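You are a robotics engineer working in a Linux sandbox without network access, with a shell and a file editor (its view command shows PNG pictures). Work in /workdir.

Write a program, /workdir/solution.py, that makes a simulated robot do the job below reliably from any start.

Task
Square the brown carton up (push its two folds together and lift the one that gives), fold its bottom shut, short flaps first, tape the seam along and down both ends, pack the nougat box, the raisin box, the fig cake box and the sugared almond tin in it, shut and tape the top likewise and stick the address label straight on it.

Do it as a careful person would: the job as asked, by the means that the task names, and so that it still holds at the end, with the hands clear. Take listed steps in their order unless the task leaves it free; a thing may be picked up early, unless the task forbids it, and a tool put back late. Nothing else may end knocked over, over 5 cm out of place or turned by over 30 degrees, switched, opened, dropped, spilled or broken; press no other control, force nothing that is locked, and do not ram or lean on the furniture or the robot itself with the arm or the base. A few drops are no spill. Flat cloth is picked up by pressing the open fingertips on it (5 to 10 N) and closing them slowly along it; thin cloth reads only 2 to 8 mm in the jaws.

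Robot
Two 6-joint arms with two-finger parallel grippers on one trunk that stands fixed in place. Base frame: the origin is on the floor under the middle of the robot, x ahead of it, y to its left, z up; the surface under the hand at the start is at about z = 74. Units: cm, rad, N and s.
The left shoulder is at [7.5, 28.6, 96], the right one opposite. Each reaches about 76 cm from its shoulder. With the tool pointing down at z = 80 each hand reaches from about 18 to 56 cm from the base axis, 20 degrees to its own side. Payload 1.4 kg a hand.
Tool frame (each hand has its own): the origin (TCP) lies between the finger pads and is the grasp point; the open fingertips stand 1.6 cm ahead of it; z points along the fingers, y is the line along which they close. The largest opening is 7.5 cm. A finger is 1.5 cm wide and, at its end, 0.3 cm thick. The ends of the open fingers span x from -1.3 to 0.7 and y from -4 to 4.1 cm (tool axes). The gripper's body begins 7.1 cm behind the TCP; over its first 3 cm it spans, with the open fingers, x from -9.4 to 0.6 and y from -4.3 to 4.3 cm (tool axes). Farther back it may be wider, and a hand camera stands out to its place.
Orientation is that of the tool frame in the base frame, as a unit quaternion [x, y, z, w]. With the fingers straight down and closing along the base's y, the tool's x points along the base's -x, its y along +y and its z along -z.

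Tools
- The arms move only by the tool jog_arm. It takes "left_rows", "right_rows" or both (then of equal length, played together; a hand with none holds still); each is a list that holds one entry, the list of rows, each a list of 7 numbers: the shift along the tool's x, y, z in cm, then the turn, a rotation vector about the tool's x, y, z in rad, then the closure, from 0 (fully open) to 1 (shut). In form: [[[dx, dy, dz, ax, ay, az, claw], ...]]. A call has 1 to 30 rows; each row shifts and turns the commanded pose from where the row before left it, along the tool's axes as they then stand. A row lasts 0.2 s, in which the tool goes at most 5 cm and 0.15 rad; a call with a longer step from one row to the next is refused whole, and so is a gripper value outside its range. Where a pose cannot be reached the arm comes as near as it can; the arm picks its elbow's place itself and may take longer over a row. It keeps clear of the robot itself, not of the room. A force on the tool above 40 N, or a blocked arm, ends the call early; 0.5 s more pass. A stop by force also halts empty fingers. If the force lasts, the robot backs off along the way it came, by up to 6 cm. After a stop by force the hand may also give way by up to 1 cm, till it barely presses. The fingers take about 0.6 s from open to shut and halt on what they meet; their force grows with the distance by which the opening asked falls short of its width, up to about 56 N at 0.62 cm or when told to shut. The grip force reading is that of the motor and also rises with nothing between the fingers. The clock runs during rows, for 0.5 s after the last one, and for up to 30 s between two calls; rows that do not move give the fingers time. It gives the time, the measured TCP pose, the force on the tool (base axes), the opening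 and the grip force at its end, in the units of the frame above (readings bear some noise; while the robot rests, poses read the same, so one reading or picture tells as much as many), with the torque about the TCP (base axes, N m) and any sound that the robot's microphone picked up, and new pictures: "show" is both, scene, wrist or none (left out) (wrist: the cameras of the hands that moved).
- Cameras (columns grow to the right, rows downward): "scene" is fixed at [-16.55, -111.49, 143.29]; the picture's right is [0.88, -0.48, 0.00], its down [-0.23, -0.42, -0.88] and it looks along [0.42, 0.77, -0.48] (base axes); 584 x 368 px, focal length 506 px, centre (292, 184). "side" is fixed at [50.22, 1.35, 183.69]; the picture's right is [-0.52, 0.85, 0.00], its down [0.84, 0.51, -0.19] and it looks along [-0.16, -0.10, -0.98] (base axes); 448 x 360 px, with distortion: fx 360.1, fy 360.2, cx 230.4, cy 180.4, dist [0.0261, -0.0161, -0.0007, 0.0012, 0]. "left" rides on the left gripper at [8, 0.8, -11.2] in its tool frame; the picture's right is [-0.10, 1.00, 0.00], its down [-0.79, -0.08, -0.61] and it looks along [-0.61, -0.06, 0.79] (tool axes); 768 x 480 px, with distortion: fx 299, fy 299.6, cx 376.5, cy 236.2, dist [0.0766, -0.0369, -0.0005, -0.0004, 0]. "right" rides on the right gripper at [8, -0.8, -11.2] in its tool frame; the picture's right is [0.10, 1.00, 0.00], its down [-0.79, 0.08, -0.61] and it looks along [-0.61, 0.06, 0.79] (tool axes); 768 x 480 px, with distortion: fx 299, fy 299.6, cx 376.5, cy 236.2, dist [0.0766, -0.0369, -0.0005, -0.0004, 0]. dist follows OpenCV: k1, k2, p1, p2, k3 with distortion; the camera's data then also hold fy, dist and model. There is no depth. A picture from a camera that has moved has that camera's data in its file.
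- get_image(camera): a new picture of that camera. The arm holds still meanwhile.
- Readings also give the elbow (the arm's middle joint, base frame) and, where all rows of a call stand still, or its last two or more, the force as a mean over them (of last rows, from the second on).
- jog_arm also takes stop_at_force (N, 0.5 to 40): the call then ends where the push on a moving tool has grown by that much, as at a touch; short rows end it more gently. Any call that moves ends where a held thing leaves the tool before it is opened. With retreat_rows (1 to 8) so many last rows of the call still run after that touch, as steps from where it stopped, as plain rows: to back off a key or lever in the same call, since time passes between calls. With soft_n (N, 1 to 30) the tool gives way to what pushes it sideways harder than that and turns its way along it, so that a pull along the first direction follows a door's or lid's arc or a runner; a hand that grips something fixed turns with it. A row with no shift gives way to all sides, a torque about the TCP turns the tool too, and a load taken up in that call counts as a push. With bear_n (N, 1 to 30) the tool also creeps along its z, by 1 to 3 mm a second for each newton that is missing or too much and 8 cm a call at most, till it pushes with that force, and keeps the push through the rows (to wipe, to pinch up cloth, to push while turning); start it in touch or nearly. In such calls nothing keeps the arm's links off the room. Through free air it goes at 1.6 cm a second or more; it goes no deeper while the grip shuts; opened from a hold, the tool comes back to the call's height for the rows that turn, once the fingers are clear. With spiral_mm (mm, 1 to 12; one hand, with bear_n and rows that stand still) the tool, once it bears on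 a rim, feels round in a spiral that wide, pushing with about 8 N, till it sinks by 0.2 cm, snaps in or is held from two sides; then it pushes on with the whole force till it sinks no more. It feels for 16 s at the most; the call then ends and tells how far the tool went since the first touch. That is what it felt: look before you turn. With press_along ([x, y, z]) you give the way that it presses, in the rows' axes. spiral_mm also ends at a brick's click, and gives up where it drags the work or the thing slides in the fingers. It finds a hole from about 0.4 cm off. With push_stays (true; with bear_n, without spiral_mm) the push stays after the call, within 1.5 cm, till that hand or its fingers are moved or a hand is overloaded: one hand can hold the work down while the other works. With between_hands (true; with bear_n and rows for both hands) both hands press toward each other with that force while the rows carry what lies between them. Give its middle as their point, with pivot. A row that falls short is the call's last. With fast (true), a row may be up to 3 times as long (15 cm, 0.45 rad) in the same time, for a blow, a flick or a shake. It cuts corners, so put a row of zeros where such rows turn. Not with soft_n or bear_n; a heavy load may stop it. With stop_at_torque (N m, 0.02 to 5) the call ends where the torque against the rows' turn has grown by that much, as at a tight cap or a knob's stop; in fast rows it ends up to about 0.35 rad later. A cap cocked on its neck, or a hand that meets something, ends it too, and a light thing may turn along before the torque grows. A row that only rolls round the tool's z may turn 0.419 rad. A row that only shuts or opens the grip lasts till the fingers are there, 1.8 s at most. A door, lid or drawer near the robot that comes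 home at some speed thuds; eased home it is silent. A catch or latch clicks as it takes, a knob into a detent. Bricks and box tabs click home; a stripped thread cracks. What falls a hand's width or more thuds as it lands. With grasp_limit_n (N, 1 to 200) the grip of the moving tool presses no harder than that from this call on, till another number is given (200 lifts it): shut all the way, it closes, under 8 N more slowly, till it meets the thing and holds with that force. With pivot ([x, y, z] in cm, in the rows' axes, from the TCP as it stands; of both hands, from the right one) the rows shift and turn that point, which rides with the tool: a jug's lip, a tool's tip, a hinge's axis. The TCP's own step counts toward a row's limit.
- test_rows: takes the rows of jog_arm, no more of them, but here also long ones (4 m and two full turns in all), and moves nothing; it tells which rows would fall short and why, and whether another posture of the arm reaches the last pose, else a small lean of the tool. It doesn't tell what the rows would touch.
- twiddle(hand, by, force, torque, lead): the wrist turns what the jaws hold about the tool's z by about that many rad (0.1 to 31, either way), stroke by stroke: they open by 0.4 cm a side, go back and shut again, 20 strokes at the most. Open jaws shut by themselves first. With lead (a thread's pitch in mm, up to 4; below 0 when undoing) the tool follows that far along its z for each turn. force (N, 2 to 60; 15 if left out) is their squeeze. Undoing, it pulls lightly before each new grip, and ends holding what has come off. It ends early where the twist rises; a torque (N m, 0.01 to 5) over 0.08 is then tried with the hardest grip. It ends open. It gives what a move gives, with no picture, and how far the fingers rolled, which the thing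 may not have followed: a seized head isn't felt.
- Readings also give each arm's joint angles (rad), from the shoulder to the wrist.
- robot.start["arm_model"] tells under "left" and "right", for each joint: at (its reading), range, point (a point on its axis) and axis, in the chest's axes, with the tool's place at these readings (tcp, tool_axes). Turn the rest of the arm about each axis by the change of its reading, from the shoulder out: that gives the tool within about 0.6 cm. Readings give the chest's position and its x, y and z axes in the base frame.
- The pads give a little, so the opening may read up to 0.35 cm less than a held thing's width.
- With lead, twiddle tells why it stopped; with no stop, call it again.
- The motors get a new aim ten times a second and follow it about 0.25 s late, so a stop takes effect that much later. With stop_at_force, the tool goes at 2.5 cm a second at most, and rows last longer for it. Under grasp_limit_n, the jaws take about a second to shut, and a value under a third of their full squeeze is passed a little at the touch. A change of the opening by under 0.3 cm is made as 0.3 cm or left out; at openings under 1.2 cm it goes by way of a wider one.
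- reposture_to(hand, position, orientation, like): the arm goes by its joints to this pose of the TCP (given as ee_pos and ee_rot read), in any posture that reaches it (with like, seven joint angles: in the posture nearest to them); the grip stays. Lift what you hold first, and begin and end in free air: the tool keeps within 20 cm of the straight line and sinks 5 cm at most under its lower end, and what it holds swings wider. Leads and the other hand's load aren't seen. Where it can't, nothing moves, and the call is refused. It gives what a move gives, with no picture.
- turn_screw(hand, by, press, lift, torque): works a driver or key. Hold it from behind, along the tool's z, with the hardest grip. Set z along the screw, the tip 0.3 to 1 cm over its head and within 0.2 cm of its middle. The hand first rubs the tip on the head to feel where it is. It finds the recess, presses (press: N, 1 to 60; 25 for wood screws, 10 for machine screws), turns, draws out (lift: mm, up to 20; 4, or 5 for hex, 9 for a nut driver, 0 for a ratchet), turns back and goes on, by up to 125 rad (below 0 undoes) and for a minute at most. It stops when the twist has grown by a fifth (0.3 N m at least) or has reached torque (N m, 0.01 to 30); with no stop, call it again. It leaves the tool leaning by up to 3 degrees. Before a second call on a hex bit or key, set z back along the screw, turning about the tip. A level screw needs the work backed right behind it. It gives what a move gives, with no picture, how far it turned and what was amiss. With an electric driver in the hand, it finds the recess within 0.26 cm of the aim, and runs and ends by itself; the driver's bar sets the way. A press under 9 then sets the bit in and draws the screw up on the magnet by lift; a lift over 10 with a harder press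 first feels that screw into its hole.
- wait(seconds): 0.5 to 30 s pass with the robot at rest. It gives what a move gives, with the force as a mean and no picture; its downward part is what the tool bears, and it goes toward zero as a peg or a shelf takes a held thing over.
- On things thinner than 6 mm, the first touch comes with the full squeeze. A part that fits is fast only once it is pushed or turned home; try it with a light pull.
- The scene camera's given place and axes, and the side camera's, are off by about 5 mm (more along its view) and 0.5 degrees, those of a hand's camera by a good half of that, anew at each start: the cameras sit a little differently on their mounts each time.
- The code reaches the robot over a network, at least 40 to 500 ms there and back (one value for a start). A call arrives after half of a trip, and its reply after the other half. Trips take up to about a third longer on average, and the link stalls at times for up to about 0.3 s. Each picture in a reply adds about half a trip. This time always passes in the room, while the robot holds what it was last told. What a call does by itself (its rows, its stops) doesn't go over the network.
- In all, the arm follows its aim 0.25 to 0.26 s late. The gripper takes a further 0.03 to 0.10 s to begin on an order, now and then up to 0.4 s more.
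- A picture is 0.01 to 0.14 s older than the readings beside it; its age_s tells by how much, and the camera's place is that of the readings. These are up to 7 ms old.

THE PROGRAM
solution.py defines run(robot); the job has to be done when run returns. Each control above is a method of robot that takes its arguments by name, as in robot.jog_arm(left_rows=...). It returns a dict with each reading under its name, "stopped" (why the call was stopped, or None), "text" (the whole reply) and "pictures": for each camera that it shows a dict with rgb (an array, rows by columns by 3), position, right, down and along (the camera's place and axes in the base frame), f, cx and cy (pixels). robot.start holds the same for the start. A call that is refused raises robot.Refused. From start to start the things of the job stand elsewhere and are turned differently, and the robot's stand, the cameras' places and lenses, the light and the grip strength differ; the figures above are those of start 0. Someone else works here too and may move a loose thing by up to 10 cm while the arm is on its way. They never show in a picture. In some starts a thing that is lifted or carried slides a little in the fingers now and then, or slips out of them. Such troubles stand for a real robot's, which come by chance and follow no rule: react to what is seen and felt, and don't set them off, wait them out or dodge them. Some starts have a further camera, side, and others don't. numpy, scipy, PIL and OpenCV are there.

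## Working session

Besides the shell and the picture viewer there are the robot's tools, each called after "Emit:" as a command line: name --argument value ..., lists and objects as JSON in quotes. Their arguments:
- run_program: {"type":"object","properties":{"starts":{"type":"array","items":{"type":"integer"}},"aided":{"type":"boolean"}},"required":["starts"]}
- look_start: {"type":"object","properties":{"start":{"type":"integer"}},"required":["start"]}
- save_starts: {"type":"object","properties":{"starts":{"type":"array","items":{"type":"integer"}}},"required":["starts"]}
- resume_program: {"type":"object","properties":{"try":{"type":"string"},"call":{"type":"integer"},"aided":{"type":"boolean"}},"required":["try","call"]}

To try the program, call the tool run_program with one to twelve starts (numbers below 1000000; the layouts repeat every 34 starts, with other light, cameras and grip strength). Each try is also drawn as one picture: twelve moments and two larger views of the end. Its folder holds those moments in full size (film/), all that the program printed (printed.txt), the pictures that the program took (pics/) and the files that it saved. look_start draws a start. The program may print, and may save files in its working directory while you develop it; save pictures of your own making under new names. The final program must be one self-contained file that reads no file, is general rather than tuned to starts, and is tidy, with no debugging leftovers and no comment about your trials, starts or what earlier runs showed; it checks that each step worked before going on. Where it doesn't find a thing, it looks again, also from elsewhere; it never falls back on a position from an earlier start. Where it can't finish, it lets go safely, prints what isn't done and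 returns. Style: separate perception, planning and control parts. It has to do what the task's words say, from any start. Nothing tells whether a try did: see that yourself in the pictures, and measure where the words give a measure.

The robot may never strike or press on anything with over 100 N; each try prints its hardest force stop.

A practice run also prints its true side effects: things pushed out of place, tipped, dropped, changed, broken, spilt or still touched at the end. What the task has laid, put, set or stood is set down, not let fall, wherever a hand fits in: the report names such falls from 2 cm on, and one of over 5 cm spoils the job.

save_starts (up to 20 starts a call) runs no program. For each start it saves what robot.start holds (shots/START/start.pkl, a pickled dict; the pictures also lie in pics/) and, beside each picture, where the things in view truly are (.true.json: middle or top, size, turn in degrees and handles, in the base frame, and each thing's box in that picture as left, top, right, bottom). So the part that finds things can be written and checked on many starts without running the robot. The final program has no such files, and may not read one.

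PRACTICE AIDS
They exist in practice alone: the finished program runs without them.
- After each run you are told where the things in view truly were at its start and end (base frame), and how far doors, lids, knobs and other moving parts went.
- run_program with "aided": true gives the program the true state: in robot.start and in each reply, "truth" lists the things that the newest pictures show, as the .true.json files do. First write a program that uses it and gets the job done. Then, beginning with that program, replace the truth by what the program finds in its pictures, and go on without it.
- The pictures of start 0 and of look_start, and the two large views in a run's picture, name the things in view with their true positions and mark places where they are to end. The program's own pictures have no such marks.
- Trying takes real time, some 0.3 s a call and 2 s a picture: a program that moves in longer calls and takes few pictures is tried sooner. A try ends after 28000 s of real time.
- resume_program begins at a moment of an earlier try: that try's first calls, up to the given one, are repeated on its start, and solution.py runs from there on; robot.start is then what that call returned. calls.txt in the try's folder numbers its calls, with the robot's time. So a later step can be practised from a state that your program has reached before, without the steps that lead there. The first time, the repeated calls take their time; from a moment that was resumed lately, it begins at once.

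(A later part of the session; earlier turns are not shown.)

```bash
cd /workdir && cat dev/steps.py
```

```text
DRY = False
def skim(rig, h, poses, own, want):
    for P in poses:
        rig.move(**{h: P}, speed=2.5, rest=1)
        rig.arms[h].trim = rig.arms[h].trim + 0.8 * Z * (want - (rig.at[h] @ own)[2])
def true_box():
    K, th = true_carton()
    return Pose(K @ vec(-7.5 * cs(th)[0], -7.5 + 7.5 * cs(th)[1], 0), K.R @ rot(Z, (90 - th) / 2))
def stand(x, y, near=0):
    if DRY: return Pose((x, y, TABLE), rot(Z, near))
    B = true_box()
    return Pose((B.p[0], B.p[1], TABLE), rot(Z, near + wrap(heading(B.R[:, 0]) - near, 180)))
PARK = {'left': Pose((30, 22, 104), down(-15, 15)), 'right': Pose((30, -34, 104), down(10, 15))}
def margin(hand, poses):
    return min(solve_arm(hand, getattr(p, 'pose', p))[1] for p in poses)
def best(hand, options, make, enough=0.25):
    return max(options, key=lambda o: min(margin(hand, make(o)), enough))
def tumble(rig, H, half, pts, target, force=9.0, gap=7.5, lean=0, guard=False):
    """H: level frame between the hands, y to the left; pts: the hull in it."""
    depth = lambda a: -(pts @ rot(Y, a).T)[:, 2].min()
    def right(H, out, tilt):
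        return H @ tip_at(-Y * (half + 0.3 + out), pivot_R(tilt))
    tilt = best('right', (10, 20, 30, 40, 50), lambda t: [right(H, 0, t), right(H.shifted(Z * 8), 5, t)])
    def hands(H, a, out=0, f=0, lean=0):
        d = rot(Y, 25 + a) @ X
        L = H @ tip_at(Y * (half + 0.2 + out), rot(X, lean) @ aim(-Y * cs(27)[0] + d * cs(27)[1], d))
        return dict(left=Push(L, -H.R[:, 1] * f), right=Push(right(H, out, tilt), H.R[:, 1] * f))
    hull = Block(H @ Pose((pts.max(0) + pts.min(0)) / 2), np.ptp(pts, axis=0))
    travel(rig, 'left', hands(H, 0, 4)['left'].pose, [hull], 1 - gap / 7.5); kn(rig, 'round', [])
    if guard:
        rig.move(left=hands(H, 0, 1)['left'], rest=1, speed=8); rig.settle('left')
    else:
        travel(rig, 'right', hands(H, 0, 4)['right'].pose, [hull, GUN_BLOCK], 1)
        rig.move(**hands(H, 0, 2), rest=1, speed=8)
        rig.settle(*HANDS)
    rig.move(**hands(H, 0), speed=4)
    rig.move(**hands(H, 0, 0, force), speed=3, rest=1, show='scene'); kn(rig, 'held')
    E = Pose((target[0], target[1], H.p[2]), rot(Z, target[2]))
    for angles in [(a,) for a in range(0, 91, 15)]:
        way = []
        for a in angles:
            P = H.toward(E, min(1, a / 60)); P.p[2] = TABLE + depth(a) + 2.5
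            way.append(hands(P, a, 0, force))
        rig.move(left=[w['left'] for w in way], right=[w['right'] for w in way], speed=8, rest=1, show='scene'); kn(rig, 'turn'); assert DRY or true_box().p[2] > 83
    P.p[2] = TABLE + depth(90) - 0.3
    rig.move(**hands(P, 90, 0, force), speed=3, rest=1); kn(rig, 'down')
    rig.move(**hands(P, 90, 0.5, 0), speed=3)
    way = [hands(P, 90, 3), hands(P.shifted(Z * 4), 50, 6)]
    rig.move(left=[w['left'] for w in way], right=[w['right'] for w in way], show='scene'); kn(rig, 'free', [])
def corners(lo, hi): return np.array([[x, y, z] for x in (lo[0], hi[0]) for y in (lo[1], hi[1]) for z in (lo[2], hi[2])], float)
def swivel(rig, S, half, top, target, flap=0):
    """Pinch the near flap and turn the carton clockwise. S: stand frame with x away from the robot."""
    E = Pose((target[0], target[1], TABLE), rot(Z, target[2]))
    grips = [Pose((-half, 0, top - 7.5), rot(Y, -flap)) @ tip_at((0, y, 5.2), down(90, t)) for t in (30, 20, 40) for y in (-3, 0, -6)]
    G = best('right', grips, lambda G: [S.toward(E, t) @ G.ahead(-b).shifted(Z) for t in (0, 0.5, 1) for b in (0, 5)])
    P = S @ G
    travel(rig, 'right', P.ahead(-6).shifted(Z * 1), [tube(S @ Pose(R=rot(Z, 90)), top)], 0.4)
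    rig.move(right=P, rest=1); rig.settle('right')
    rig.move(right=1, rest=6, grasp_limit_n=15); kn(rig, 'pinch %.2f' % rig.gap['right'], ['right'])
    rig.move(right=[S.toward(E, t).shifted(Z * 0.7) @ G for t in np.linspace(0, 1, 7)] + [E @ G], speed=8, rest=1); rig.settle('right'); kn(rig, 'yawed', ['right'])
    rig.move(right=0.4, rest=3)
    rig.move(right=(E @ G).ahead(-5).shifted(Z * 1), show='scene'); kn(rig, 'free', [])
def folder(S, half, hinge, r=5.8):
    def hands(a, f=0, out=0, up=0):
        c, sn = cs(a); d = {}
        for h, sg in (('left', 1), ('right', -1)):
            own = vec(-1 + 1.5 * np.clip((a - 30) / 30, 0, 1), 0, 1.6)
            p = vec(0 if half > 10 else -2, sg * (half + out - r * sn + 0.2 * c), hinge + up + r * c + 0.2 * sn)
            d[h] = Push(S @ at_point(p, (rot(Y, -22) @ down(-90, 36) if sg > 0 else rot(Y, -3) @ down(90, 45)) if half > 10 else rot(Y, -20) @ down(-90 * sg, 47), own), S.R @ vec(0, -sg * c, -sn) * f, own)
        return d
    return hands
def fold(rig, S, half, hinge, moment, angles, r=5.8, ahead=0):
    """Fold the left and the right flap of the stand frame S (y across their hinges) at once."""
    hands = folder(S, half, hinge, r)
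    hull = Block(S.shifted(Z * (hinge + 7.9) / 2), (38 - 2 * half, 2 * half + 3, hinge + 7.9))
    for h in ('right', 'left'):
        travel(rig, h, hands(22, 0, 4.5, 1)[h].pose, [hull, GUN_BLOCK], 0.3)
    rig.settle(*HANDS)
    rig.move(**hands(22), speed=4)
    for a in angles:
        at = lambda a: hands(a, moment / r * np.interp(a, (25, 50), (0, 1)))
        ok = rig.track(left=at(a)['left'], right=at(a + ahead * (90 - a) / 90)['right'], within=0.7, show='scene' if a in (60, angles[-1]) else 'none'); kn(rig, 'fold%d' % a)
        assert DRY or max(np.linalg.norm(rig.error(h)) for h in HANDS) < 2.5
    mark(rig, 'folded%d' % half, stage=2.5 if half > 10 else 5)
    return hands
def unfold(rig, hands):
    way = [hands(75), hands(45, 0, 0, 2), hands(0, 0, 4, 2)]
    both(rig, way, speed=8, show='scene'); kn(rig, 'free', [])
OPEN_HULL = np.array([[x, y, z] for x in (-11.2, 11.2) for y in (-7.5, 7.5) for z in (-12.3, 12.3)])
SIZES = {'nougat box': (13, 5.2, 2.4), 'raisin box': (8.5, 5, 3.6), 'fig cake box': (8, 5, 3), 'sugared almond tin': (5.2, 5.2, 5.8)}
def true_blocks():
    b = [Block(Pose(TRUTH[n]['centre'], rot(Z, TRUTH[n]['yaw'])), s) for n, s in SIZES.items() if n in TRUTH and TRUTH[n]['centre'][1] > 9]

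    b.append(Block(Pose((57.8, 23, 77.7)), (17, 12, 7.6)))
    b.append(Block(Pose((84, -15, 90)), (24, 60, 34)))
    return b
GUN_BLOCK = Block(Pose((46.1, -43.6, 76.9), rot(Z, 10)), (30, 13, 5.8))
def travel(rig, hand, goal, blocks, claw=None, load=np.zeros((0, 4)), spare=5.0):
    other = HANDS[hand == 'left']
    c, r = arm_balls(other, solve_arm(other, rig.at[other])[0], hand_balls(rig.gap[other]))
    gap = max(rig.gap[hand], 0 if claw is None else 7.5 * (1 - claw))
    space = Space(hand, np.r_[hand_balls(gap), load], list(blocks) + true_blocks(), (c[0], r))
    q, m, _ = solve_arm(hand, getattr(goal, 'pose', goal))
    ends = space.room(np.array([solve_arm(hand, rig.goal(hand))[0], q]))
    path = m > 0 and next(filter(None, (space.route(solve_arm(hand, rig.goal(hand))[0], q, spare * k) for k in (1, 0.6, 0.3, 0.12))), None)
    if m < 0.08 or ends[1] < 0.5 or not path: print('travel', hand, 'margin %.2f' % m, q, 'room', ends, space.rooms(q[None])[0].round(1))
    if not path:
        print('no route'); pickle.dump((hand, space.own, [(b.pose.p, b.pose.R, b.half) for b in space.blocks], space.other, solve_arm(hand, rig.goal(hand))[0], q), open('noroute.pkl', 'wb')); raise SystemExit
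    rows = rows_along(space, path)
    if isinstance(goal, Push): rows = [Push(p, goal.force, goal.point) for p in rows]
    return rig.move(**{hand: [p if claw is None else (p, claw) for p in rows]}, speed=25, spin=0.73, rest=1)
def tube(S, height=24.6):
    return Block(S.shifted(Z * height / 2), (24, 19, height))
def pivot_R(tilt): return rot(Y, -tilt) @ rot(X, 52) @ down(0)
def square(rig):
    F = true_flat()
    flat = Block(F @ Pose((4.8, 3.5, 0.6)), (24.6, 37, 1.2))
    own = vec(-0.25, 0.3, 1.6)
    T = lambda x, z, t=35, y=9: F @ at_point((x, y, z), rot(Y, -t) @ down(-90), own)
    ownr = vec(-0.25, -0.3, 1.6)
    U = lambda y, z, lean=24, x=-4: F @ at_point((x, y, z), rot(X, lean) @ down(0, 8), ownr)
    travel(rig, 'right', U(-17.5, 2.5), [flat, GUN_BLOCK], 1)
    travel(rig, 'left', T(-9.5, 2.5), [flat], 1)
    rig.move(left=T(-9.3, 1.6), right=U(-17, 1.4), rest=1)
    rig.skim('left', F.R[:, 0], 2.7, hover=0.6)
    P = rig.goal('left').shifted(-Z * 0.3)
    rig.move(left=Push(P, F.R @ vec(0.5, 0, -9)), speed=2, rest=2); kn(rig, 'pin', ['left'])
    F = true_flat()
    E = rig.skim('right', F.R[:, 1], 3.6, hover=0.3) or rig.goal('right')
    _, y0, z = F.inv() @ (E @ ownr); print(y0, z)
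    def Q(a, fa, fn, dr=0, lean=24, x=-4):
        c, sn = cs(a); r = 15.2 + dr
        return Push(U(y0 + 15.2 - r * c, z + r * sn, lean, x), F.R @ (vec(0, sn, c) * fn + vec(0, c, -sn) * fa), ownr)
    rig.move(right=Q(0, 2.5, 0), speed=2.5, rest=1)
    rig.move(right=[Q(*w) for w in [(5, 3, 1, 0, 28), (12, 3, 1, 0, 36), (25, 2.5, 1, 0, 52)]], speed=4, rest=1, show='scene'); kn(rig, 'lift', ['right'])
    assert DRY or TRUTH['left wall']['now'] > 15
    rig.move(right=[Q(*w) for w in [(45, 1, 1, -1, 60, -3), (65, 0, 1, -2.5, 60, 0.5), (87, 0, 1, -3.5, 54, 4)]], speed=7, rest=1); kn(rig, 'lift', ['right']); mark(rig, 'upright')
    for top in (138, 138):
        way = [Q(a, 0, 1, -3.5, 54 - 0.4 * (a - 87), 4) for a in np.linspace(87, top, 4)]
        rig.move(right=way, speed=8, rest=10); kn(rig, 'over', ['right'])
        rig.move(right=[Q(a, 0, 0, -3.5, 54 - 0.4 * (a - 87), 4) for a in (125, 105, 87, 68)], speed=8, rest=2); kn(rig, 'back', [])
        if not DRY and TRUTH['left wall']['now'] > 85: break
    rig.move(left=[P.shifted(Z * 0.5), P.ahead(-3), P.ahead(-7).shifted(Z)], speed=5, rest=1, show='scene'); kn(rig, 'unpinned', [])

def both(rig, way, **kw):
    return rig.move(left=[w['left'] for w in way], right=[w['right'] for w in way], **kw)
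def upend(rig, H, target, ready=False, half=11.17, depth=22.3, zg=6.2, lean=0, t0=69):
    """H: level frame at the lying carton's middle, x away from its mouth."""
    def hands(S, turn, tilt, back=0, lift=0):
        z = depth * cs(turn)[1] + zg * cs(turn)[0] + lift
        return {h: (S @ tip_at((0, s * half, z), rot(Y, -tilt) @ rot(X, -s * lean) @ down(0))).ahead(-back) for h, s in zip(HANDS, (1, -1))}
    S = H @ Pose((-10.0, 0, 0)); S.p[2] = TABLE
    if not ready:
        for h in HANDS[::-1]:
            travel(rig, h, hands(S, 0, t0, 3.6)[h], [Block(H @ Pose((depth / 2 - 11.15, 0, 0)), (depth + 2.3, 2 * half + 0.6, 38 - 2 * half)), GUN_BLOCK], 0.55)
        rig.settle(*HANDS)
        both(rig, [hands(S, 0, t0)], speed=5, rest=1); rig.settle(*HANDS); mark(rig, 'around', stage=1.5)
    rig.move(left=1, right=1, rest=6, grasp_limit_n=10); kn(rig, 'pinch %.2f %.2f' % (rig.gap['left'], rig.gap['right']), [])
    assert DRY or min(rig.gap.values()) > 0.1
    E = Pose((target[0], target[1], TABLE), rot(Z, target[2])) @ Pose((zg - 18.67 + half, 0, 0))
    M = S.toward(E, 0.5)
    both(rig, [hands(S.toward(M, a / 50), a, t0 - a, 0, 0.8) for a in range(10, 50, 10)] + [hands(M, 50, t0 - 50, 0, 0.3)], speed=8, rest=1, show='scene'); kn(rig, 'half', [])
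    for h in HANDS:
        rig.move(**{h: 0.6}, rest=2)
        rig.move(**{h: hands(M, 50, 60, 0, 0.3)[h]}, rest=1); rig.settle(h)
        rig.move(**{h: 1}, rest=6, show='scene'); kn(rig, 'regrip %.2f %.2f' % (rig.gap['left'], rig.gap['right']), [])
    both(rig, [hands(M.toward(E, (a - 50) / 40), a, 110 - a, 0, 1.0) for a in range(60, 91, 10)] + [hands(E, 90, 20)], speed=8, rest=2, show='scene'); kn(rig, 'down')
    rig.move(left=0.6, right=0.6, rest=3)
    both(rig, [hands(E, 90, 20, 5)], speed=6, rest=1, show='scene'); kn(rig, 'free', [])
def long_grip(sg, S, hinge, a, lead=0):
    """Pinch on a long flap's end; S: stand frame with y along the carton, sg: the flap's side in x."""
    H = S @ Pose((7.67 * sg, -8.9 if sg > 0 else -7.8, hinge), rot(Y, -a * sg))
    return H @ tip_at((0, 0, 4.3), rot(Y, -lead * sg) @ down(90, (75 if hinge > 12 else 68) if sg > 0 else 68))
def open_hull(S, hinge): return Block(S.shifted(Z * (hinge + 7.6) / 2), (16, 22.6, hinge + 7.6))
def take_flap(rig, sg, S, hinge):
    P = long_grip(sg, S, hinge, 0, 3 + 3 * sg)
    travel(rig, 'right', P.ahead(-6.5), [open_hull(S, hinge), GUN_BLOCK], 0.45)
    rig.move(right=P, rest=1, speed=8); rig.settle('right')
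    rig.move(right=(long_grip(sg, S, hinge, 3, 2), 1), rest=5, grasp_limit_n=45); kn(rig, 'pinch %.2f' % rig.gap['right'], ['right'])
def bend(rig, sg, S, hinge, angles):
    for a in angles:
        rig.track(right=Push(long_grip(sg, S, hinge, a, 2), (0, 0, -1)), tries=1, within=0.8, show='scene'); kn(rig, 'bend%d %.2f' % (a, rig.gap['right']), ['right'])
def let_go(rig, sg, S, hinge):
    rig.call('wait', seconds=3)
    P = long_grip(sg, S, hinge, 44)
    rig.move(right=P, speed=6)
    rig.move(right=0.65, rest=2)
    rig.move(right=[P.ahead(-3.6), P.ahead(-4.6).shifted(Z * 1.5)], speed=8, show='scene'); kn(rig, 'let go', [])
def carry(rig, sg, S, E, hinge, a=3):
    n = 2 + int(S.gap(E)[1] / 0.25)
    rig.move(right=[long_grip(sg, S.toward(E, k / n).shifted(Z * 0.3), hinge, a) for k in range(n + 1)] + [long_grip(sg, E, hinge, a)], speed=8, rest=1)
    rig.settle('right', show='scene'); kn(rig, 'carried', ['right'])
def across(x, y, yaw): return stand(x, y, yaw + 90) @ Pose(R=rot(Z, -90))
A = Pose((41.5, -3.5, TABLE), rot(Z, -26))
B = Pose((50, -10, TABLE), rot(Z, -85))
def edge_pose(N, hinge, x, y, z, fw=10): return N @ at_point((x, y, hinge + z), rot(Y, -fw) @ rot(X, -44) @ down(90), vec(-1, 0, 1.6))
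def first(rig, hinge):
    S = across(*A.p[:2], -26)
    take_flap(rig, -1, S, hinge)
    carry(rig, -1, S, A, hinge); mark(rig, 'pinched', stage=2.7)
    N = across(*A.p[:2], -26)
    E = lambda *a: edge_pose(N, hinge, *a)
    way = [E(2.5, 14, 5, 25), E(2.5, 5, 5, 18), E(3, -6.0, 4.5)]
    travel(rig, 'left', way[0], [open_hull(N, hinge)], 1); rig.settle('left')
    rig.move(left=way[1:], speed=8, rest=1); rig.settle('left')
    rig.move(left=Push(E(3.2, -6.0, -1.2), (0, 0, -2.5)), speed=5, rest=1, show='both'); kn(rig, 'held')
    bend(rig, -1, A, hinge, (20, 38))
    rig.move(left=[E(3.2, -6.0, 2), E(3, 5, 3, 18), E(3, 16, 4, 25)], speed=8); kn(rig, 'off', [])
    mark(rig, 'bent', stage=2.8)
    bend(rig, -1, A, hinge, (54, 70)); let_go(rig, -1, A, hinge); mark(rig, 'tucked', stage=3)
def second(rig, hinge):
    S = across(*A.p[:2], -26)
    travel(rig, 'left', PARK['left'], [open_hull(S, hinge)])
    take_flap(rig, 1, S, hinge)
    carry(rig, 1, S, B, hinge)
    bend(rig, 1, B, hinge, (25, 50, 70)); let_go(rig, 1, B, hinge); mark(rig, 'second', stage=4)
def lid(S, hinge): return Block(S.shifted(Z * (hinge + 4.6) / 2), (16, 22.6, hinge + 4.6))
def weigh(S, hinge, z, f=0, y=-7.5):
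    own = vec(0.5, 0, 1.6)
    return Push(S @ at_point((0, y, hinge + z), rot(Y, -7 * (hinge < 12)) @ down(90, 48), own), (0, 0, -f), own)
def hold_shut(rig, hinge):
    S = across(*B.p[:2], -90)
    travel(rig, 'left', weigh(S, hinge, 7).pose, [lid(S, hinge)], 0.2); rig.settle('left')
    for z, f in ((3.6, 1), (2, 7), (0.2, 12)):
        rig.track(left=weigh(S, hinge, z, f), tries=2, show='scene'); kn(rig, 'weigh', ['left'])
GUN0 = Pose((46.1, -43.6, 76.9), rot(Z, 10)) @ Pose((13.4, -5.25, 0))
def take_gun(rig, blocks):
    P = GUN0 @ grip(30)
    travel(rig, 'right', P.shifted(Z * 7), blocks + [GUN_BLOCK], 0); rig.settle('right')
    rig.move(right=P.shifted(Z * 0.2), rest=1); rig.settle('right')
    rig.move(right=1, rest=5, grasp_limit_n=200); kn(rig, 'grip %.2f' % rig.gap['right'], ['right'])
    rig.arms['right'].weight, rig.arms['right'].weight_at = 4.0, grip(30).inv() @ vec(-12, 5, 0)
    rig.move(right=P.shifted(Z * 12), rest=1, show='both')
GUN_BALLS = np.array([(0, 0, 1.5, 1.7), (0, 0, -1.5, 1.7), (-4, 2, 0, 3.5), (-10.3, 6.2, 0, 6.2), (-20, 4.4, 0, 2), (-26, 4.4, 0, 2.3)], float)
def gun_load(G): return np.c_[G.inv() @ GUN_BALLS[:, :3], GUN_BALLS[:, 3]]
def roller(S, y, z, phi, fy=0, fz=0, G=grip(30)):
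    return Push(S @ gun((0, y, z), -90, phi) @ G, S.R @ vec(0, fy, fz), G.inv().p)
def rn(rig, S, s='', G=grip(30)):
    g = S.inv() @ rig.at['right'] @ G.inv()
    print('   roller', g.p.round(1), 'phi %.0f' % math.degrees(math.atan2(g.R[1, 0], -g.R[2, 0])), 'w', g.R[:, 2].round(2), end=' '); kn(rig, s, ['right'])
def short_grip(sg, S, hinge, a, back=0):
    return (S @ Pose((1.8, 11.17 * sg, hinge - 0.4), rot(X, a * sg)) @ tip_at((0, 0, 4.8), down(0, 36))).ahead(-back)
def crease(rig, sg, hinge):
    S = across(*A.p[:2], -26)
    G = lambda a, back=0: short_grip(sg, S, hinge, a, back)
    travel(rig, 'left', G(0, 5.8), [open_hull(S, hinge)], 0.4); rig.settle('left')
    rig.move(left=G(0), rest=1, speed=8); rig.settle('left')
    rig.move(left=1, rest=5, grasp_limit_n=45); kn(rig, 'pinch %.2f' % rig.gap['left'], ['left'])
    for a in (25, 52):
        rig.move(left=[G(a - 12), G(a)], speed=8, rest=1, show='scene'); kn(rig, 'crease%d' % a, ['left'])
    rig.call('wait', seconds=2)
    rig.move(left=G(28), speed=8); rig.move(left=0.6, rest=2)
    rig.move(left=[G(28, 3), G(20, 7)], speed=8, show='scene'); kn(rig, 'let go', [])

def fit_grip(rig):
    if DRY: return grip(30)
    return (true_gun(rig.at['right'] @ grip(30).inv()) @ Pose((0.15, -1.15, 0))).inv() @ rig.at['right']
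def gn(rig, S, G, s):
    g = S.inv() @ rig.at['right'] @ G.inv(); t = g if DRY else S.inv() @ true_gun(S @ g) @ Pose((0.15, -1.15, 0))
    print('  read', g.p.round(1), 'true', t.p.round(1), 'phi %.0f' % math.degrees(math.atan2(t.R[1, 0], -t.R[2, 0])), rig.reply.get('heard', ''), end=' '); kn(rig, s, ['right'])
def side_hold(S, hinge, z, f=0):
    own = vec(0.5, 0, 1.6)
    return Push(S @ at_point((-5.8, -5, hinge + z), down(40, 48), own), (0, 0, -f), own)
def tape(rig, hinge, stage, shift=7):
    top, end, r = hinge + 0.2, 11.35, 1.25
    S = across(50.9, -10.4, -87)
    def go(*w, s='', tries=2):
        if len(w) > 1: rig.move(right=[roller(S, *a, G=G) for a in w[:-1]], speed=4)
        rig.track(right=roller(S, *w[-1], G=G), speed=4, tries=tries, within=0.4, show='scene'); gn(rig, S, G, s)
    G = grip(30)
    if stage < 8:
        travel(rig, 'right', roller(S, end + 2, top + 3, 46).pose, [Block(S.shifted(Z * top / 2), (16, 23, top))], load=gun_load(G)); rig.move(right=(), show='scene')
        G = fit_grip(rig)
        go((end + 3, top + 1, 42), (end + 3, top - 3.3, 35), s='behind'); mark(rig, 'behind', stage=8)
    G = fit_grip(rig)
    if stage < 9:
        go((end + r + 0.7, top - 3.3, 30), s='close')
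        go((end + r, top - 3.3, 28, -3, 0), s='wall', tries=1)
        go((end + r, top - 2, 29, -3, 0), (end + r, top, 32, -3, 0), s='up', tries=1)
        go((end + r * 0.8, top + r * 0.8, 34, -2, 0), (end - 0.3, top + r + 0.2, 33, 0, 0), s='edge')
        go((end - 0.3, top + r, 33, 0, -6), s='top', tries=1)
        go((5, top + r, 30, 0, -6), s='roll', tries=1)
        go((0.5, top + r, 26, 0, -6), s='roll', tries=1)
        rig.move(left=[weigh(S, hinge, 1), weigh(S, hinge, 3, 0, -9), weigh(S @ Pose((-12, 0, 0)), hinge, 4, 0, -10)], speed=8, show='scene'); kn(rig, 'left off', [])
        mark(rig, 'half', stage=9)
    if stage < 10:
        go((-6, top + r, 40, 0, -6), s='roll', tries=1)
        go((-end + 0.5, top + r, 50, 0, -6), s='roll', tries=1)
        go((-end - r * 0.7, top + r * 0.7, 52, 0, -2), (-end - r - 0.3, top - 0.6, 55, 0, 0), s='edge')
        S = S @ Pose((0, shift, 0))
        go((-end - r, top - 0.6, 68, 0, 0), s='pushed')
        if not DRY: S = across(58, -10, -87)
        travel(rig, 'left', side_hold(S, hinge, 3).pose, [Block(S.shifted(Z * top / 2), (16, 23, top))], 1); rig.settle('left')
        rig.move(left=side_hold(S, hinge, 0.2, 12), speed=4, rest=1, show='scene'); kn(rig, 'side hold', ['left']); mark(rig, 'side', stage=10)
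    if not DRY: S = across(58, -10, -87)
    G = fit_grip(rig)
    go((-end - r, top - 0.3, 66, 4, 0), s='wall', tries=1)
    for k in (1, 2, 3):
        go((-end - r + 0.6 * k, top - 2 * k, 66, 4, 0), s='down', tries=1)
    mark(rig, 'down', stage=11)
    for phi in (50, 43, 36):
        go((-end - r + 1.2, top - 6, phi, 3, 0), s='tilt', tries=1)
    go((-end - 5, top - 6, 35), (-end - 5, top + 2, 35), s='off', tries=1)
    rig.move(left=[side_hold(S, hinge, 1), side_hold(S, hinge, 3).pose.ahead(-12)], show='both'); mark(rig, 'taped', stage=12)
def tape2(rig, hinge, stage, s0):
    top, end, r = hinge + 0.2, 11.35, 1.25
    S = across(*B.p[:2], -90)
    def go(*w, s='', tries=2):
        rig.arms['right'].point = G.inv().p
        if len(w) > 1: rig.move(right=[roller(S, *a, G=G) for a in w[:-1]], speed=4)
        rig.track(right=roller(S, *w[-1], G=G), speed=4, tries=tries, within=0.4, show='scene'); gn(rig, S, G, s)
        rig.arms['right'].point = TIP
    G = grip(30)
    if stage < s0:
        travel(rig, 'right', roller(S, end + 3, top + 3, 36).pose, [Block(S.shifted(Z * top / 2), (16, 23, top))], load=gun_load(G)); rig.move(right=(), show='scene')
        G = fit_grip(rig)
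        go((end + 3, top + 1, 30), (end + 3, top - 5.7, 21), s='behind'); mark(rig, 'behind', stage=s0)
    G = fit_grip(rig)
    if stage < s0 + 1:
        go((end + r + 0.9, top - 5.7, 19), s='close')
        go((end + r, top - 5.7, 19, -3.5, 0), s='wall', tries=1); rig.look('right')
        go((end + r, top - 3, 22, -3.5, 0), (end + r, top, 30, -3, 0), s='up', tries=1)
        go((end + r * 0.8, top + r * 0.8, 34, -2, 0), (end - 0.3, top + r + 0.2, 33, 0, 0), s='edge')
        go((end - 1.5, top + r, 33, 0, -4), s='top', tries=1)
        go((5, top + r, 30, 0, -6), s='roll', tries=1)
        go((0.5, top + r, 26, 0, -6), s='roll', tries=1)
        rig.move(left=[weigh(S, hinge, 1), weigh(S, hinge, 3, 0, -9), weigh(S @ Pose((-12, 0, 0)), hinge, 4, 0, -10)], speed=8, show='scene'); kn(rig, 'left off', [])
        mark(rig, 'half', stage=s0 + 1)
    if stage < s0 + 2:
        go((-6, top + r, 40, 0, -6), s='roll', tries=1)
        go((-end + 0.5, top + r, 44, 0, -6), s='roll', tries=1)
        go((-end - r * 0.7, top + r * 0.7, 45, 0, -2), (-end - r - 0.3, top, 46, 0, -1), (-end - r - 0.2, top - 1.7, 46, 0, -1), s='edge', tries=3)
        go((-end - r, top - 1.8, 46, 2, -1), (-end - r + 2.5, top - 2.4, 51, 3, -1), s='push', tries=1)
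        S = S @ Pose((0, 7, 0))
        go((-end - r, top - 2.4, 55, 3, -1), s='pushed', tries=1)
        if not DRY: S = across(*B.p[:2], -85)
        travel(rig, 'left', side_hold(S, hinge, 3).pose, [Block(S.shifted(Z * top / 2), (16, 23, top))], 1); rig.settle('left')
        rig.move(left=side_hold(S, hinge, 0.2, 12), speed=4, rest=1, show='scene'); kn(rig, 'side hold', ['left']); mark(rig, 'side', stage=s0 + 2)
    G = fit_grip(rig)
    go((-end - r, top - 2.4, 55, 4, -1), s='wall', tries=1)
    for k in (2, 3):
        go((-end - r + 0.3 * k, top - 1.8 * k, 55, 4, -1), s='down', tries=1)
    for phi in (43, 36):
        go((-end - r + 0.8, top - 5.4, phi, 3, 0), s='tilt', tries=1)
    go((-end - 5, top - 5.4, 35), (-end - 5, top + 2, 35), s='off', tries=1)
    rig.move(left=[side_hold(S, hinge, 1), side_hold(S, hinge, 3).pose.ahead(-12)], show='both')
def put_gun(rig, blocks):
    P = GUN0 @ grip(30)
    travel(rig, 'right', P.shifted(Z * 6), blocks, load=gun_load(grip(30)) * vec(1, 1, 1, 0.8)); rig.settle('right')
    rig.move(right=P.shifted(Z * 0.5), speed=5, rest=1, show='scene'); rig.arms['right'].weight = 0
    rig.move(right=P, speed=3, rest=1); rig.move(right=0, rest=3)
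    rig.move(right=P.shifted(Z * 8), show='both'); print(TRUTH['red tape gun'])

def topple(rig, S, E, force=6.0, p0=68, p1=20, lean=42, d=3.0, zg=12.5):
    """S: stand frame, x along the carton; E: where the pinch ends."""
    def hands(H, a, out=0, f=0, back=0):
        R = rot(Y, -(p0 + (p1 - p0) * a / 90))
        w = {}
        for h, sg in zip(HANDS, (1, -1)):
            own = vec(-0.25, 3.75 * sg, 1.5)
            w[h] = Push((H @ at_point(Y * sg * (7.85 + out), R @ rot(X, -lean * sg) @ down(0), own)).ahead(-back), -H.R[:, 1] * sg * f, own)
        return w
    H = S @ Pose((d - 11.35, 0, zg))
    hull = Block(S.shifted(Z * 8.7), (23, 16, 17.4))
    for h in HANDS: travel(rig, h, hands(H, 0, 0.8, 0, 5)[h].pose, [hull, GUN_BLOCK], 0)
    rig.settle(*HANDS)
    rig.move(**hands(H, 0, 1.0), rest=1, speed=6); rig.settle(*HANDS)
    rig.move(**hands(H, 0), speed=4)
    rig.move(**hands(H, 0, 0, force), speed=3, rest=1, show='both'); kn(rig, 'held')
    top = math.hypot(22.7 - d, zg) + 2.0
    def at(t, z, x=5.5):
        P = H.toward(E @ Pose(X * x), t); P.p[2] = TABLE + z
        return P
    both(rig, [hands(at(t, zg + (top - zg) * t), 90 * t, 0, force) for t in np.linspace(0.1, 1, 10)], speed=6, rest=6, show='scene'); kn(rig, 'hung')
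    P = at(1, 22.7 - d, 0)
    both(rig, [hands(Q, 90, 0, force) for Q in (at(1, 24.4 - d), at(1, 23.7 - d, 2.5), P)], speed=3, rest=1, show='scene'); kn(rig, 'down')
    rig.move(**hands(P, 90, 0.6, 0), speed=3)
    both(rig, [hands(P, 90, 1.2, 0, 2), hands(P, 90, 1, 0, 6)], speed=8, show='scene'); kn(rig, 'free', [])
GOODS = {'nougat box': (13, 5.2, 2.4), 'fig cake box': (8, 5, 3), 'raisin box': (8.5, 5, 3.6), 'sugared almond tin': (5.2, 5.2, 5.8)}
SLOTS = {'nougat box': (-3.5, -4.0, -15, 1.5, -12), 'fig cake box': (-4.7, 1.7, -4, 2.5, -14), 'raisin box': (4.7, 1.7, -5, 2.6, -14), 'sugared almond tin': (6.2, -3.9, -14, 0, -24)}
def item_grip(name, s, tilt, lean=0):
    return tip_at((s, 0, max(0.9, GOODS[name][2] - (2.4 if 'tin' in name else 1.8))), rot(X, lean) @ down(0, tilt))
def item_load(name, G):
    l, w, h = GOODS[name]
    return np.array([(*(G.inv() @ vec(x, 0, h / 2)), math.hypot(w, h) / 2 + 0.3) for x in np.linspace(-1, 1, 3) * (l - w) / 2])
def slot_path(C, name):
    x, y, lean, s, tilt = SLOTS[name]
    at = lambda y, z, lean: C @ Pose((x, y, z + abs(cs(lean)[1]) * 2.6), rot(X, lean) @ rot(Z, 180 * (x > 0))) @ item_grip(name, s, tilt)
    side = -1.5 + 0.35 * (y + 1.5) + lean * 0.07
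    return [at(-2.5, 19.3, -22), at(side - 0.5, 12, min(lean, -10)), at(side + 0.3, 8.5, min(lean, -5)), at(y, 4.2 if 'tin' in name else 3.6, lean), at(y, 0.5, lean)]
def true_item(name):
    t = TRUTH[name]; return Pose((*t['centre'][:2], TABLE), rot(Z, t['yaw']))
def pick(rig, name, P, blocks):
    travel(rig, 'left', P.ahead(-6), blocks, 0); rig.settle('left', show='wrist')
    rig.move(left=P.ahead(-2.5), speed=6, rest=1); rig.settle('left')
    rig.move(left=P, speed=4, rest=1); rig.settle('left')
    rig.move(left=1, rest=6, grasp_limit_n=16, show='both'); print(name, 'gap', rig.gap['left'], rig.reply['left_gripper_force'], rig.error('left'))
    rig.arms['left'].weight = 1.2
    rig.move(left=P.shifted(Z * 8), speed=8, rest=1); TRUTH.pop(name, None)
def let_down(rig, name, way, back):
    for P in way[:-1]:
        rig.move(left=P, speed=7, rest=1); e = rig.error('left')
        if np.linalg.norm(e) > 2.0: rig.move(left=(), show='both'); print('stuck', e); raise SystemExit
        rig.settle('left', tries=1, within=0.3); print('   e', e, rig.force['left'], end='')
    rig.move(left=way[-1], speed=3, rest=1, show='both'); print('   e', rig.error('left'), rig.force['left'], TRUTH.get(name, {}).get('centre'))
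    rig.arms['left'].weight = 0
    rig.move(left=1 - (GOODS[name][1] + 0.9) / 7.5, rest=3)
    rig.move(left=back, speed=8, rest=1, show='both'); print({k: v for k, v in TRUTH.get(name, {}).items() if k in ('centre', 'yaw', 'tilt', 'call')})
def pack(rig, name, C):
    hull = Block(C.shifted(Z * 8.7), (23, 16, 17.4))
    way = slot_path(C, name); G = item_grip(name, *SLOTS[name][3:]); I = true_item(name)
    picks = [I @ Pose(R=rot(Z, a)) @ G for a in range(0, 360, 15 if 'tin' in name else 180)]
    P = best('left', picks, lambda P: [P, P.ahead(-6), P.shifted(Z * 8)])
    pick(rig, name, P, [hull])
    travel(rig, 'left', way[0].shifted(Z * 3), [hull], load=item_load(name, G)); rig.settle('left', show='wrist')
    let_down(rig, name, way, way[-2::-1] + [way[0].shifted(Z * 2)]); kn(rig, 'packed', [])
def park(rig, name, target, blocks, s=0, tilts=(0, 15, 30)):
    I = true_item(name)
    options = [(I @ Pose(R=rot(Z, a)), item_grip(name, s, t)) for a in range(0, 360, 15 if 'tin' in name else 180) for t in tilts]
    I, G = best('left', options, lambda o: [o[0] @ o[1], (o[0] @ o[1]).shifted(Z * 8), target @ o[1]])
    pick(rig, name, I @ G, blocks)
    P = target @ G
    travel(rig, 'left', P.shifted(Z * 6), blocks, load=item_load(name, G)); rig.settle('left')
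    let_down(rig, name, [P.shifted(Z * 2), P.shifted(Z * 0.1)], [P.ahead(-7)])
    if DRY: TRUTH[name] = dict(centre=target.p + Z * 1.5, yaw=heading(target.R[:, 0]))
def bring(rig, S, E, hinge, lift=0.4):
    """S, E: stand frames (x along the carton). Pinch an upright flap and move the carton."""
    options = [(h, Pose(R=rot(Z, a)) @ tip_at((x, 7.67 if a % 180 == 0 else 11.17, hinge + 4.8), down(r, t)))
               for h in HANDS for a in (0, 90, 180, 270) for x in (0,) for r in (0, 180) for t in (0, 15, 30, 45)]
    path = lambda G: [(S @ G).ahead(-5)] + [S.toward(E, t).shifted(Z * lift) @ G for t in np.linspace(0, 1, 6)] + [E @ G, (E @ G).ahead(-5)]
    h, G = max(options, key=lambda o: min(margin(o[0], path(o[1])), 0.3) + 0.01 * (o[0] == 'right'))
    way = path(G); hull = Block(S.shifted(Z * (hinge + 7.5) / 2), (23, 16, hinge + 7.5))
    o = HANDS[h == 'left']; travel(rig, o, PARK[o], [hull, GUN_BLOCK])
    travel(rig, h, way[0], [hull, GUN_BLOCK], 0.3); rig.settle(h)
    rig.move(**{h: S @ G}, speed=6, rest=1); rig.settle(h)
    rig.move(**{h: 1}, rest=5, grasp_limit_n=30); kn(rig, 'pinch %s %.2f' % (h, rig.gap[h]), [h])
    rig.move(**{h: way[1:-1]}, speed=7, rest=1); rig.settle(h)
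    rig.move(**{h: 0.6}, rest=3); rig.move(**{h: way[-1]}, speed=8, show='scene'); kn(rig, 'brought', [])
    travel(rig, h, PARK[h], [Block(E.shifted(Z * (hinge + 7.5) / 2), (23, 16, hinge + 7.5)), GUN_BLOCK])
```

Emit:
run_program --starts '[42,35,20]' --aided true

```text
start 42: the program ran to its end; ended at 171 s after 109 calls; force stops 0; side effects: none; picture: runs/097_start42/film.png
truly, at the start (base frame, cm): brown carton middle [44.7, -4.5, 74.2], turned -90.0 degrees; nougat box middle [39.6, 37.1, 75.2], turned -98.0 degrees; brown carton inside top [40.5, -4.5, 81.8], turned -90.0 degrees; raisin box middle [32.9, 23.4, 75.8], turned 22.0 degrees; fig cake box middle [29.1, 12.1, 75.5], turned 95.0 degrees; sugared almond tin middle [50.3, 34.2, 76.9], turned -42.0 degrees; address label middle [55.2, 23.0, 81.5], turned -90.0 degrees; brown carton front bottom flap middle [36.1, -4.5, 74.2], turned to 0.0 degrees (shut 90.0, open 0.0); brown carton left bottom flap middle [36.5, -1.0, 74.8], turned to 0.0 degrees (shut 90.0, open 0.0); brown carton back bottom flap middle [36.1, -19.5, 75.1], turned to 0.0 degrees (shut 90.0, open 0.0); brown carton left wall middle [44.7, -1.0, 74.8], turned to 2.0 degrees (shut 90.0, open 0.0); brown carton right bottom flap middle [36.5, -23.0, 74.4], turned to -0.0 degrees (shut 90.0, open 0.0); brown carton back wall middle [44.7, -19.5, 75.1], turned to 178.0 degrees (shut 90.0, open 0.0); brown carton right wall middle [44.7, -23.0, 74.4], turned to 2.0 degrees (shut 90.0, open 0.0); label feeder middle [57.8, 23.0, 77.7], turned -90.0 degrees; brown carton left top flap middle [52.9, -1.0, 74.8], turned to 0.0 degrees (shut 90.0, open 0.0)
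truly, at the end (base frame, cm): brown carton middle [48.4, -4.8, 74.2], turned -97.0 degrees; nougat box middle [39.6, 37.1, 75.2], turned -98.0 degrees; brown carton inside top [44.2, -4.3, 81.8], turned -97.0 degrees; raisin box middle [32.9, 23.4, 75.8], turned 22.0 degrees; fig cake box middle [29.1, 12.1, 75.5], turned 95.0 degrees; sugared almond tin middle [50.3, 34.2, 76.9], turned -42.0 degrees; address label middle [55.2, 23.0, 81.5], turned -90.0 degrees; brown carton back wall middle [46.6, -19.7, 75.1], turned to 178.0 degrees (shut 90.0, open 0.0); brown carton back bottom flap middle [38.0, -18.7, 75.1], turned to 0.0 degrees (shut 90.0, open 0.0); brown carton right wall middle [46.2, -23.2, 74.4], turned to 2.0 degrees (shut 90.0, open 0.0); brown carton right bottom flap middle [38.0, -22.2, 74.4], turned to -0.0 degrees (shut 90.0, open 0.0); brown carton front bottom flap middle [39.8, -3.8, 74.2], turned to 0.0 degrees (shut 90.0, open 0.0); brown carton left wall middle [48.8, -1.4, 74.8], turned to 2.0 degrees (shut 90.0, open 0.0); brown carton left bottom flap middle [40.6, -0.4, 74.8], turned to 0.0 degrees (shut 90.0, open 0.0); brown carton back top flap middle [55.2, -20.7, 75.1], turned to 0.0 degrees (shut 90.0, open 0.0); brown carton right top flap middle [54.4, -24.2, 74.4], turned to -0.0 degrees (shut 90.0, open 0.0)
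truly, parts that move: brown carton front bottom flap turns from 90 (shut) to 0 (open) degrees: 0 at the start, 0 to 0 on the way, 0 at the end; brown carton left bottom flap turns from 90 (shut) to 0 (open) degrees: 0 at the start, 0 to 0 on the way, 0 at the end; brown carton back bottom flap turns from 90 (shut) to 0 (open) degrees: 0 at the start, 0 to 0 on the way, 0 at the end; brown carton left wall turns from 90 (shut) to 0 (open) degrees: 2 at the start, 2 to 2 on the way, 2 at the end; brown carton right bottom flap turns from 90 (shut) to 0 (open) degrees: -0 at the start, -0 to -0 on the way, -0 at the end; brown carton back wall turns from 90 (shut) to 0 (open) degrees: 178 at the start, 178 to 178 on the way, 178 at the end; brown carton right wall turns from 90 (shut) to 0 (open) degrees: 2 at the start, 2 to 2 on the way, 2 at the end; brown carton left top flap turns from 90 (shut) to 0 (open) degrees: 0 at the start, 0 to 0 on the way, 0 at the end

start 35: the program ran to its end; ended at 48 s after 22 calls; force stops 0; side effects: none; picture: runs/097_start35/film.png
truly, at the start (base frame, cm): brown carton middle [41.6, -12.6, 74.2], turned 13.0 degrees; nougat box middle [44.6, 18.9, 75.2], turned -85.0 degrees; brown carton inside top [42.5, -16.7, 81.8], turned 13.0 degrees; raisin box middle [32.8, 20.9, 75.8], turned 148.0 degrees; fig cake box middle [33.5, 9.4, 75.5], turned 171.0 degrees; sugared almond tin middle [42.4, 34.7, 76.9], turned 53.0 degrees; address label middle [55.7, 14.3, 81.5], turned -101.0 degrees; brown carton left wall middle [38.1, -13.3, 74.8], turned to 2.0 degrees (shut 90.0, open 0.0); brown carton left top flap middle [36.3, -5.3, 74.8], turned to 0.0 degrees (shut 90.0, open 0.0); brown carton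 left bottom flap middle [40.0, -21.4, 74.8], turned to 0.0 degrees (shut 90.0, open 0.0); brown carton front top flap middle [39.7, -4.1, 74.2], turned to 0.0 degrees (shut 90.0, open 0.0); brown carton front bottom flap middle [43.5, -21.0, 74.2], turned to 0.0 degrees (shut 90.0, open 0.0); brown carton back wall middle [56.2, -9.2, 75.1], turned to 178.0 degrees (shut 90.0, open 0.0); label feeder middle [58.2, 13.8, 77.7], turned -101.0 degrees; brown carton back top flap middle [54.3, -0.8, 75.1], turned to 0.0 degrees (shut 90.0, open 0.0); brown carton back bottom flap middle [58.1, -17.7, 75.1], turned to 0.0 degrees (shut 90.0, open 0.0)
truly, at the end (base frame, cm): brown carton middle [41.6, -12.6, 74.2], turned 13.0 degrees; nougat box middle [44.6, 18.9, 75.2], turned -85.0 degrees; brown carton inside top [42.5, -16.7, 81.8], turned 13.0 degrees; raisin box middle [32.8, 20.9, 75.8], turned 148.0 degrees; fig cake box middle [33.5, 9.4, 75.5], turned 171.0 degrees; sugared almond tin middle [42.4, 34.7, 76.9], turned 53.0 degrees; address label middle [55.7, 14.3, 81.5], turned -101.0 degrees; brown carton left bottom flap middle [40.0, -21.4, 74.8], turned to 0.0 degrees (shut 90.0, open 0.0); red tape gun middle [46.4, -51.1, 76.9], turned -3.0 degrees; brown carton front bottom flap middle [43.5, -21.0, 74.2], turned to 0.0 degrees (shut 90.0, open 0.0); brown carton left wall middle [38.1, -13.3, 74.8], turned to 2.0 degrees (shut 90.0, open 0.0); label feeder middle [58.2, 13.8, 77.7], turned -101.0 degrees; brown carton left top flap middle [36.3, -5.3, 74.8], turned to 0.0 degrees (shut 90.0, open 0.0)
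truly, parts that move: brown carton left wall turns from 90 (shut) to 0 (open) degrees: 2 at the start, 2 to 2 on the way, 2 at the end; brown carton left top flap turns from 90 (shut) to 0 (open) degrees: 0 at the start, 0 to 0 on the way, 0 at the end; brown carton left bottom flap turns from 90 (shut) to 0 (open) degrees: 0 at the start, 0 to 0 on the way, 0 at the end; brown carton front top flap turns from 90 (shut) to 0 (open) degrees: 0 at the start, 0 to 0 on the way, 0 at the end; brown carton front bottom flap turns from 90 (shut) to 0 (open) degrees: 0 at the start, 0 to 0 on the way, 0 at the end; brown carton back wall turns from 90 (shut) to 0 (open) degrees: 178 at the start, 178 to 178 on the way, 178 at the end; brown carton back top flap turns from 90 (shut) to 0 (open) degrees: 0 at the start, 0 to 0 on the way, 0 at the end; brown carton back bottom flap turns from 90 (shut) to 0 (open) degrees: 0 at the start, 0 to 0 on the way, 0 at the end

start 20: the program ran to its end; ended at 40 s after 22 calls; force stops 0; side effects: none; picture: runs/097_start20/film.png
truly, at the start (base frame, cm): brown carton middle [42.9, -11.5, 74.2], turned -103.0 degrees; nougat box middle [33.9, 26.8, 75.2], turned -139.0 degrees; brown carton inside top [38.8, -10.6, 81.8], turned -103.0 degrees; raisin box middle [34.9, 9.3, 75.8], turned -58.0 degrees; fig cake box middle [24.7, 9.1, 75.5], turned 117.0 degrees; sugared almond tin middle [47.0, 9.0, 76.9], turned -177.0 degrees; address label middle [53.2, 22.2, 81.5], turned -106.0 degrees; brown carton front bottom flap middle [34.5, -9.6, 74.2], turned to 0.0 degrees (shut 90.0, open 0.0); brown carton left bottom flap middle [35.7, -6.2, 74.8], turned to 0.0 degrees (shut 90.0, open 0.0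); brown carton back bottom flap middle [31.1, -24.2, 75.1], turned to 0.0 degrees (shut 90.0, open 0.0); brown carton right bottom flap middle [30.7, -27.7, 74.4], turned to -0.0 degrees (shut 90.0, open 0.0); brown carton left wall middle [43.7, -8.1, 74.8], turned to 2.0 degrees (shut 90.0, open 0.0); brown carton back wall middle [39.5, -26.1, 75.1], turned to 178.0 degrees (shut 90.0, open 0.0); brown carton right wall middle [38.7, -29.6, 74.4], turned to 2.0 degrees (shut 90.0, open 0.0); brown carton front top flap middle [51.3, -13.5, 74.2], turned to 0.0 degrees (shut 90.0, open 0.0); brown carton left top flap middle [51.7, -10.0, 74.8], turned to 0.0 degrees (shut 90.0, open 0.0)
truly, at the end (base frame, cm): brown carton middle [42.9, -11.5, 74.2], turned -103.0 degrees; nougat box middle [33.9, 26.8, 75.2], turned -139.0 degrees; brown carton inside top [38.8, -10.6, 81.8], turned -103.0 degrees; raisin box middle [34.9, 9.3, 75.8], turned -58.0 degrees; fig cake box middle [24.7, 9.1, 75.5], turned 117.0 degrees; sugared almond tin middle [47.0, 9.0, 76.9], turned -177.0 degrees; address label middle [53.2, 22.2, 81.5], turned -106.0 degrees; brown carton right bottom flap middle [30.7, -27.7, 74.4], turned to -0.0 degrees (shut 90.0, open 0.0); brown carton back bottom flap middle [31.1, -24.2, 75.1], turned to 0.0 degrees (shut 90.0, open 0.0); red tape gun middle [37.7, -51.4, 76.9], turned 10.0 degrees; brown carton right wall middle [38.7, -29.6, 74.4], turned to 2.0 degrees (shut 90.0, open 0.0); brown carton back wall middle [39.5, -26.1, 75.1], turned to 178.0 degrees (shut 90.0, open 0.0); brown carton right top flap middle [46.8, -31.4, 74.4], turned to -0.0 degrees (shut 90.0, open 0.0); brown carton back top flap middle [47.9, -28.1, 75.1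], turned to 0.0 degrees (shut 90.0, open 0.0); label feeder middle [55.7, 21.5, 77.7], turned -106.0 degrees; brown carton front bottom flap middle [34.5, -9.6, 74.2], turned to 0.0 degrees (shut 90.0, open 0.0)
truly, parts that move: brown carton front bottom flap turns from 90 (shut) to 0 (open) degrees: 0 at the start, 0 to 0 on the way, 0 at the end; brown carton left bottom flap turns from 90 (shut) to 0 (open) degrees: 0 at the start, 0 to 0 on the way, 0 at the end; brown carton back bottom flap turns from 90 (shut) to 0 (open) degrees: 0 at the start, 0 to 0 on the way, 0 at the end; brown carton right bottom flap turns from 90 (shut) to 0 (open) degrees: -0 at the start, -0 to -0 on the way, -0 at the end; brown carton left wall turns from 90 (shut) to 0 (open) degrees: 2 at the start, 2 to 2 on the way, 2 at the end; brown carton back wall turns from 90 (shut) to 0 (open) degrees: 178 at the start, 178 to 178 on the way, 178 at the end; brown carton right wall turns from 90 (shut) to 0 (open) degrees: 2 at the start, 2 to 2 on the way, 2 at the end; brown carton front top flap turns from 90 (shut) to 0 (open) degrees: 0 at the start, 0 to 0 on the way, 0 at the end
```

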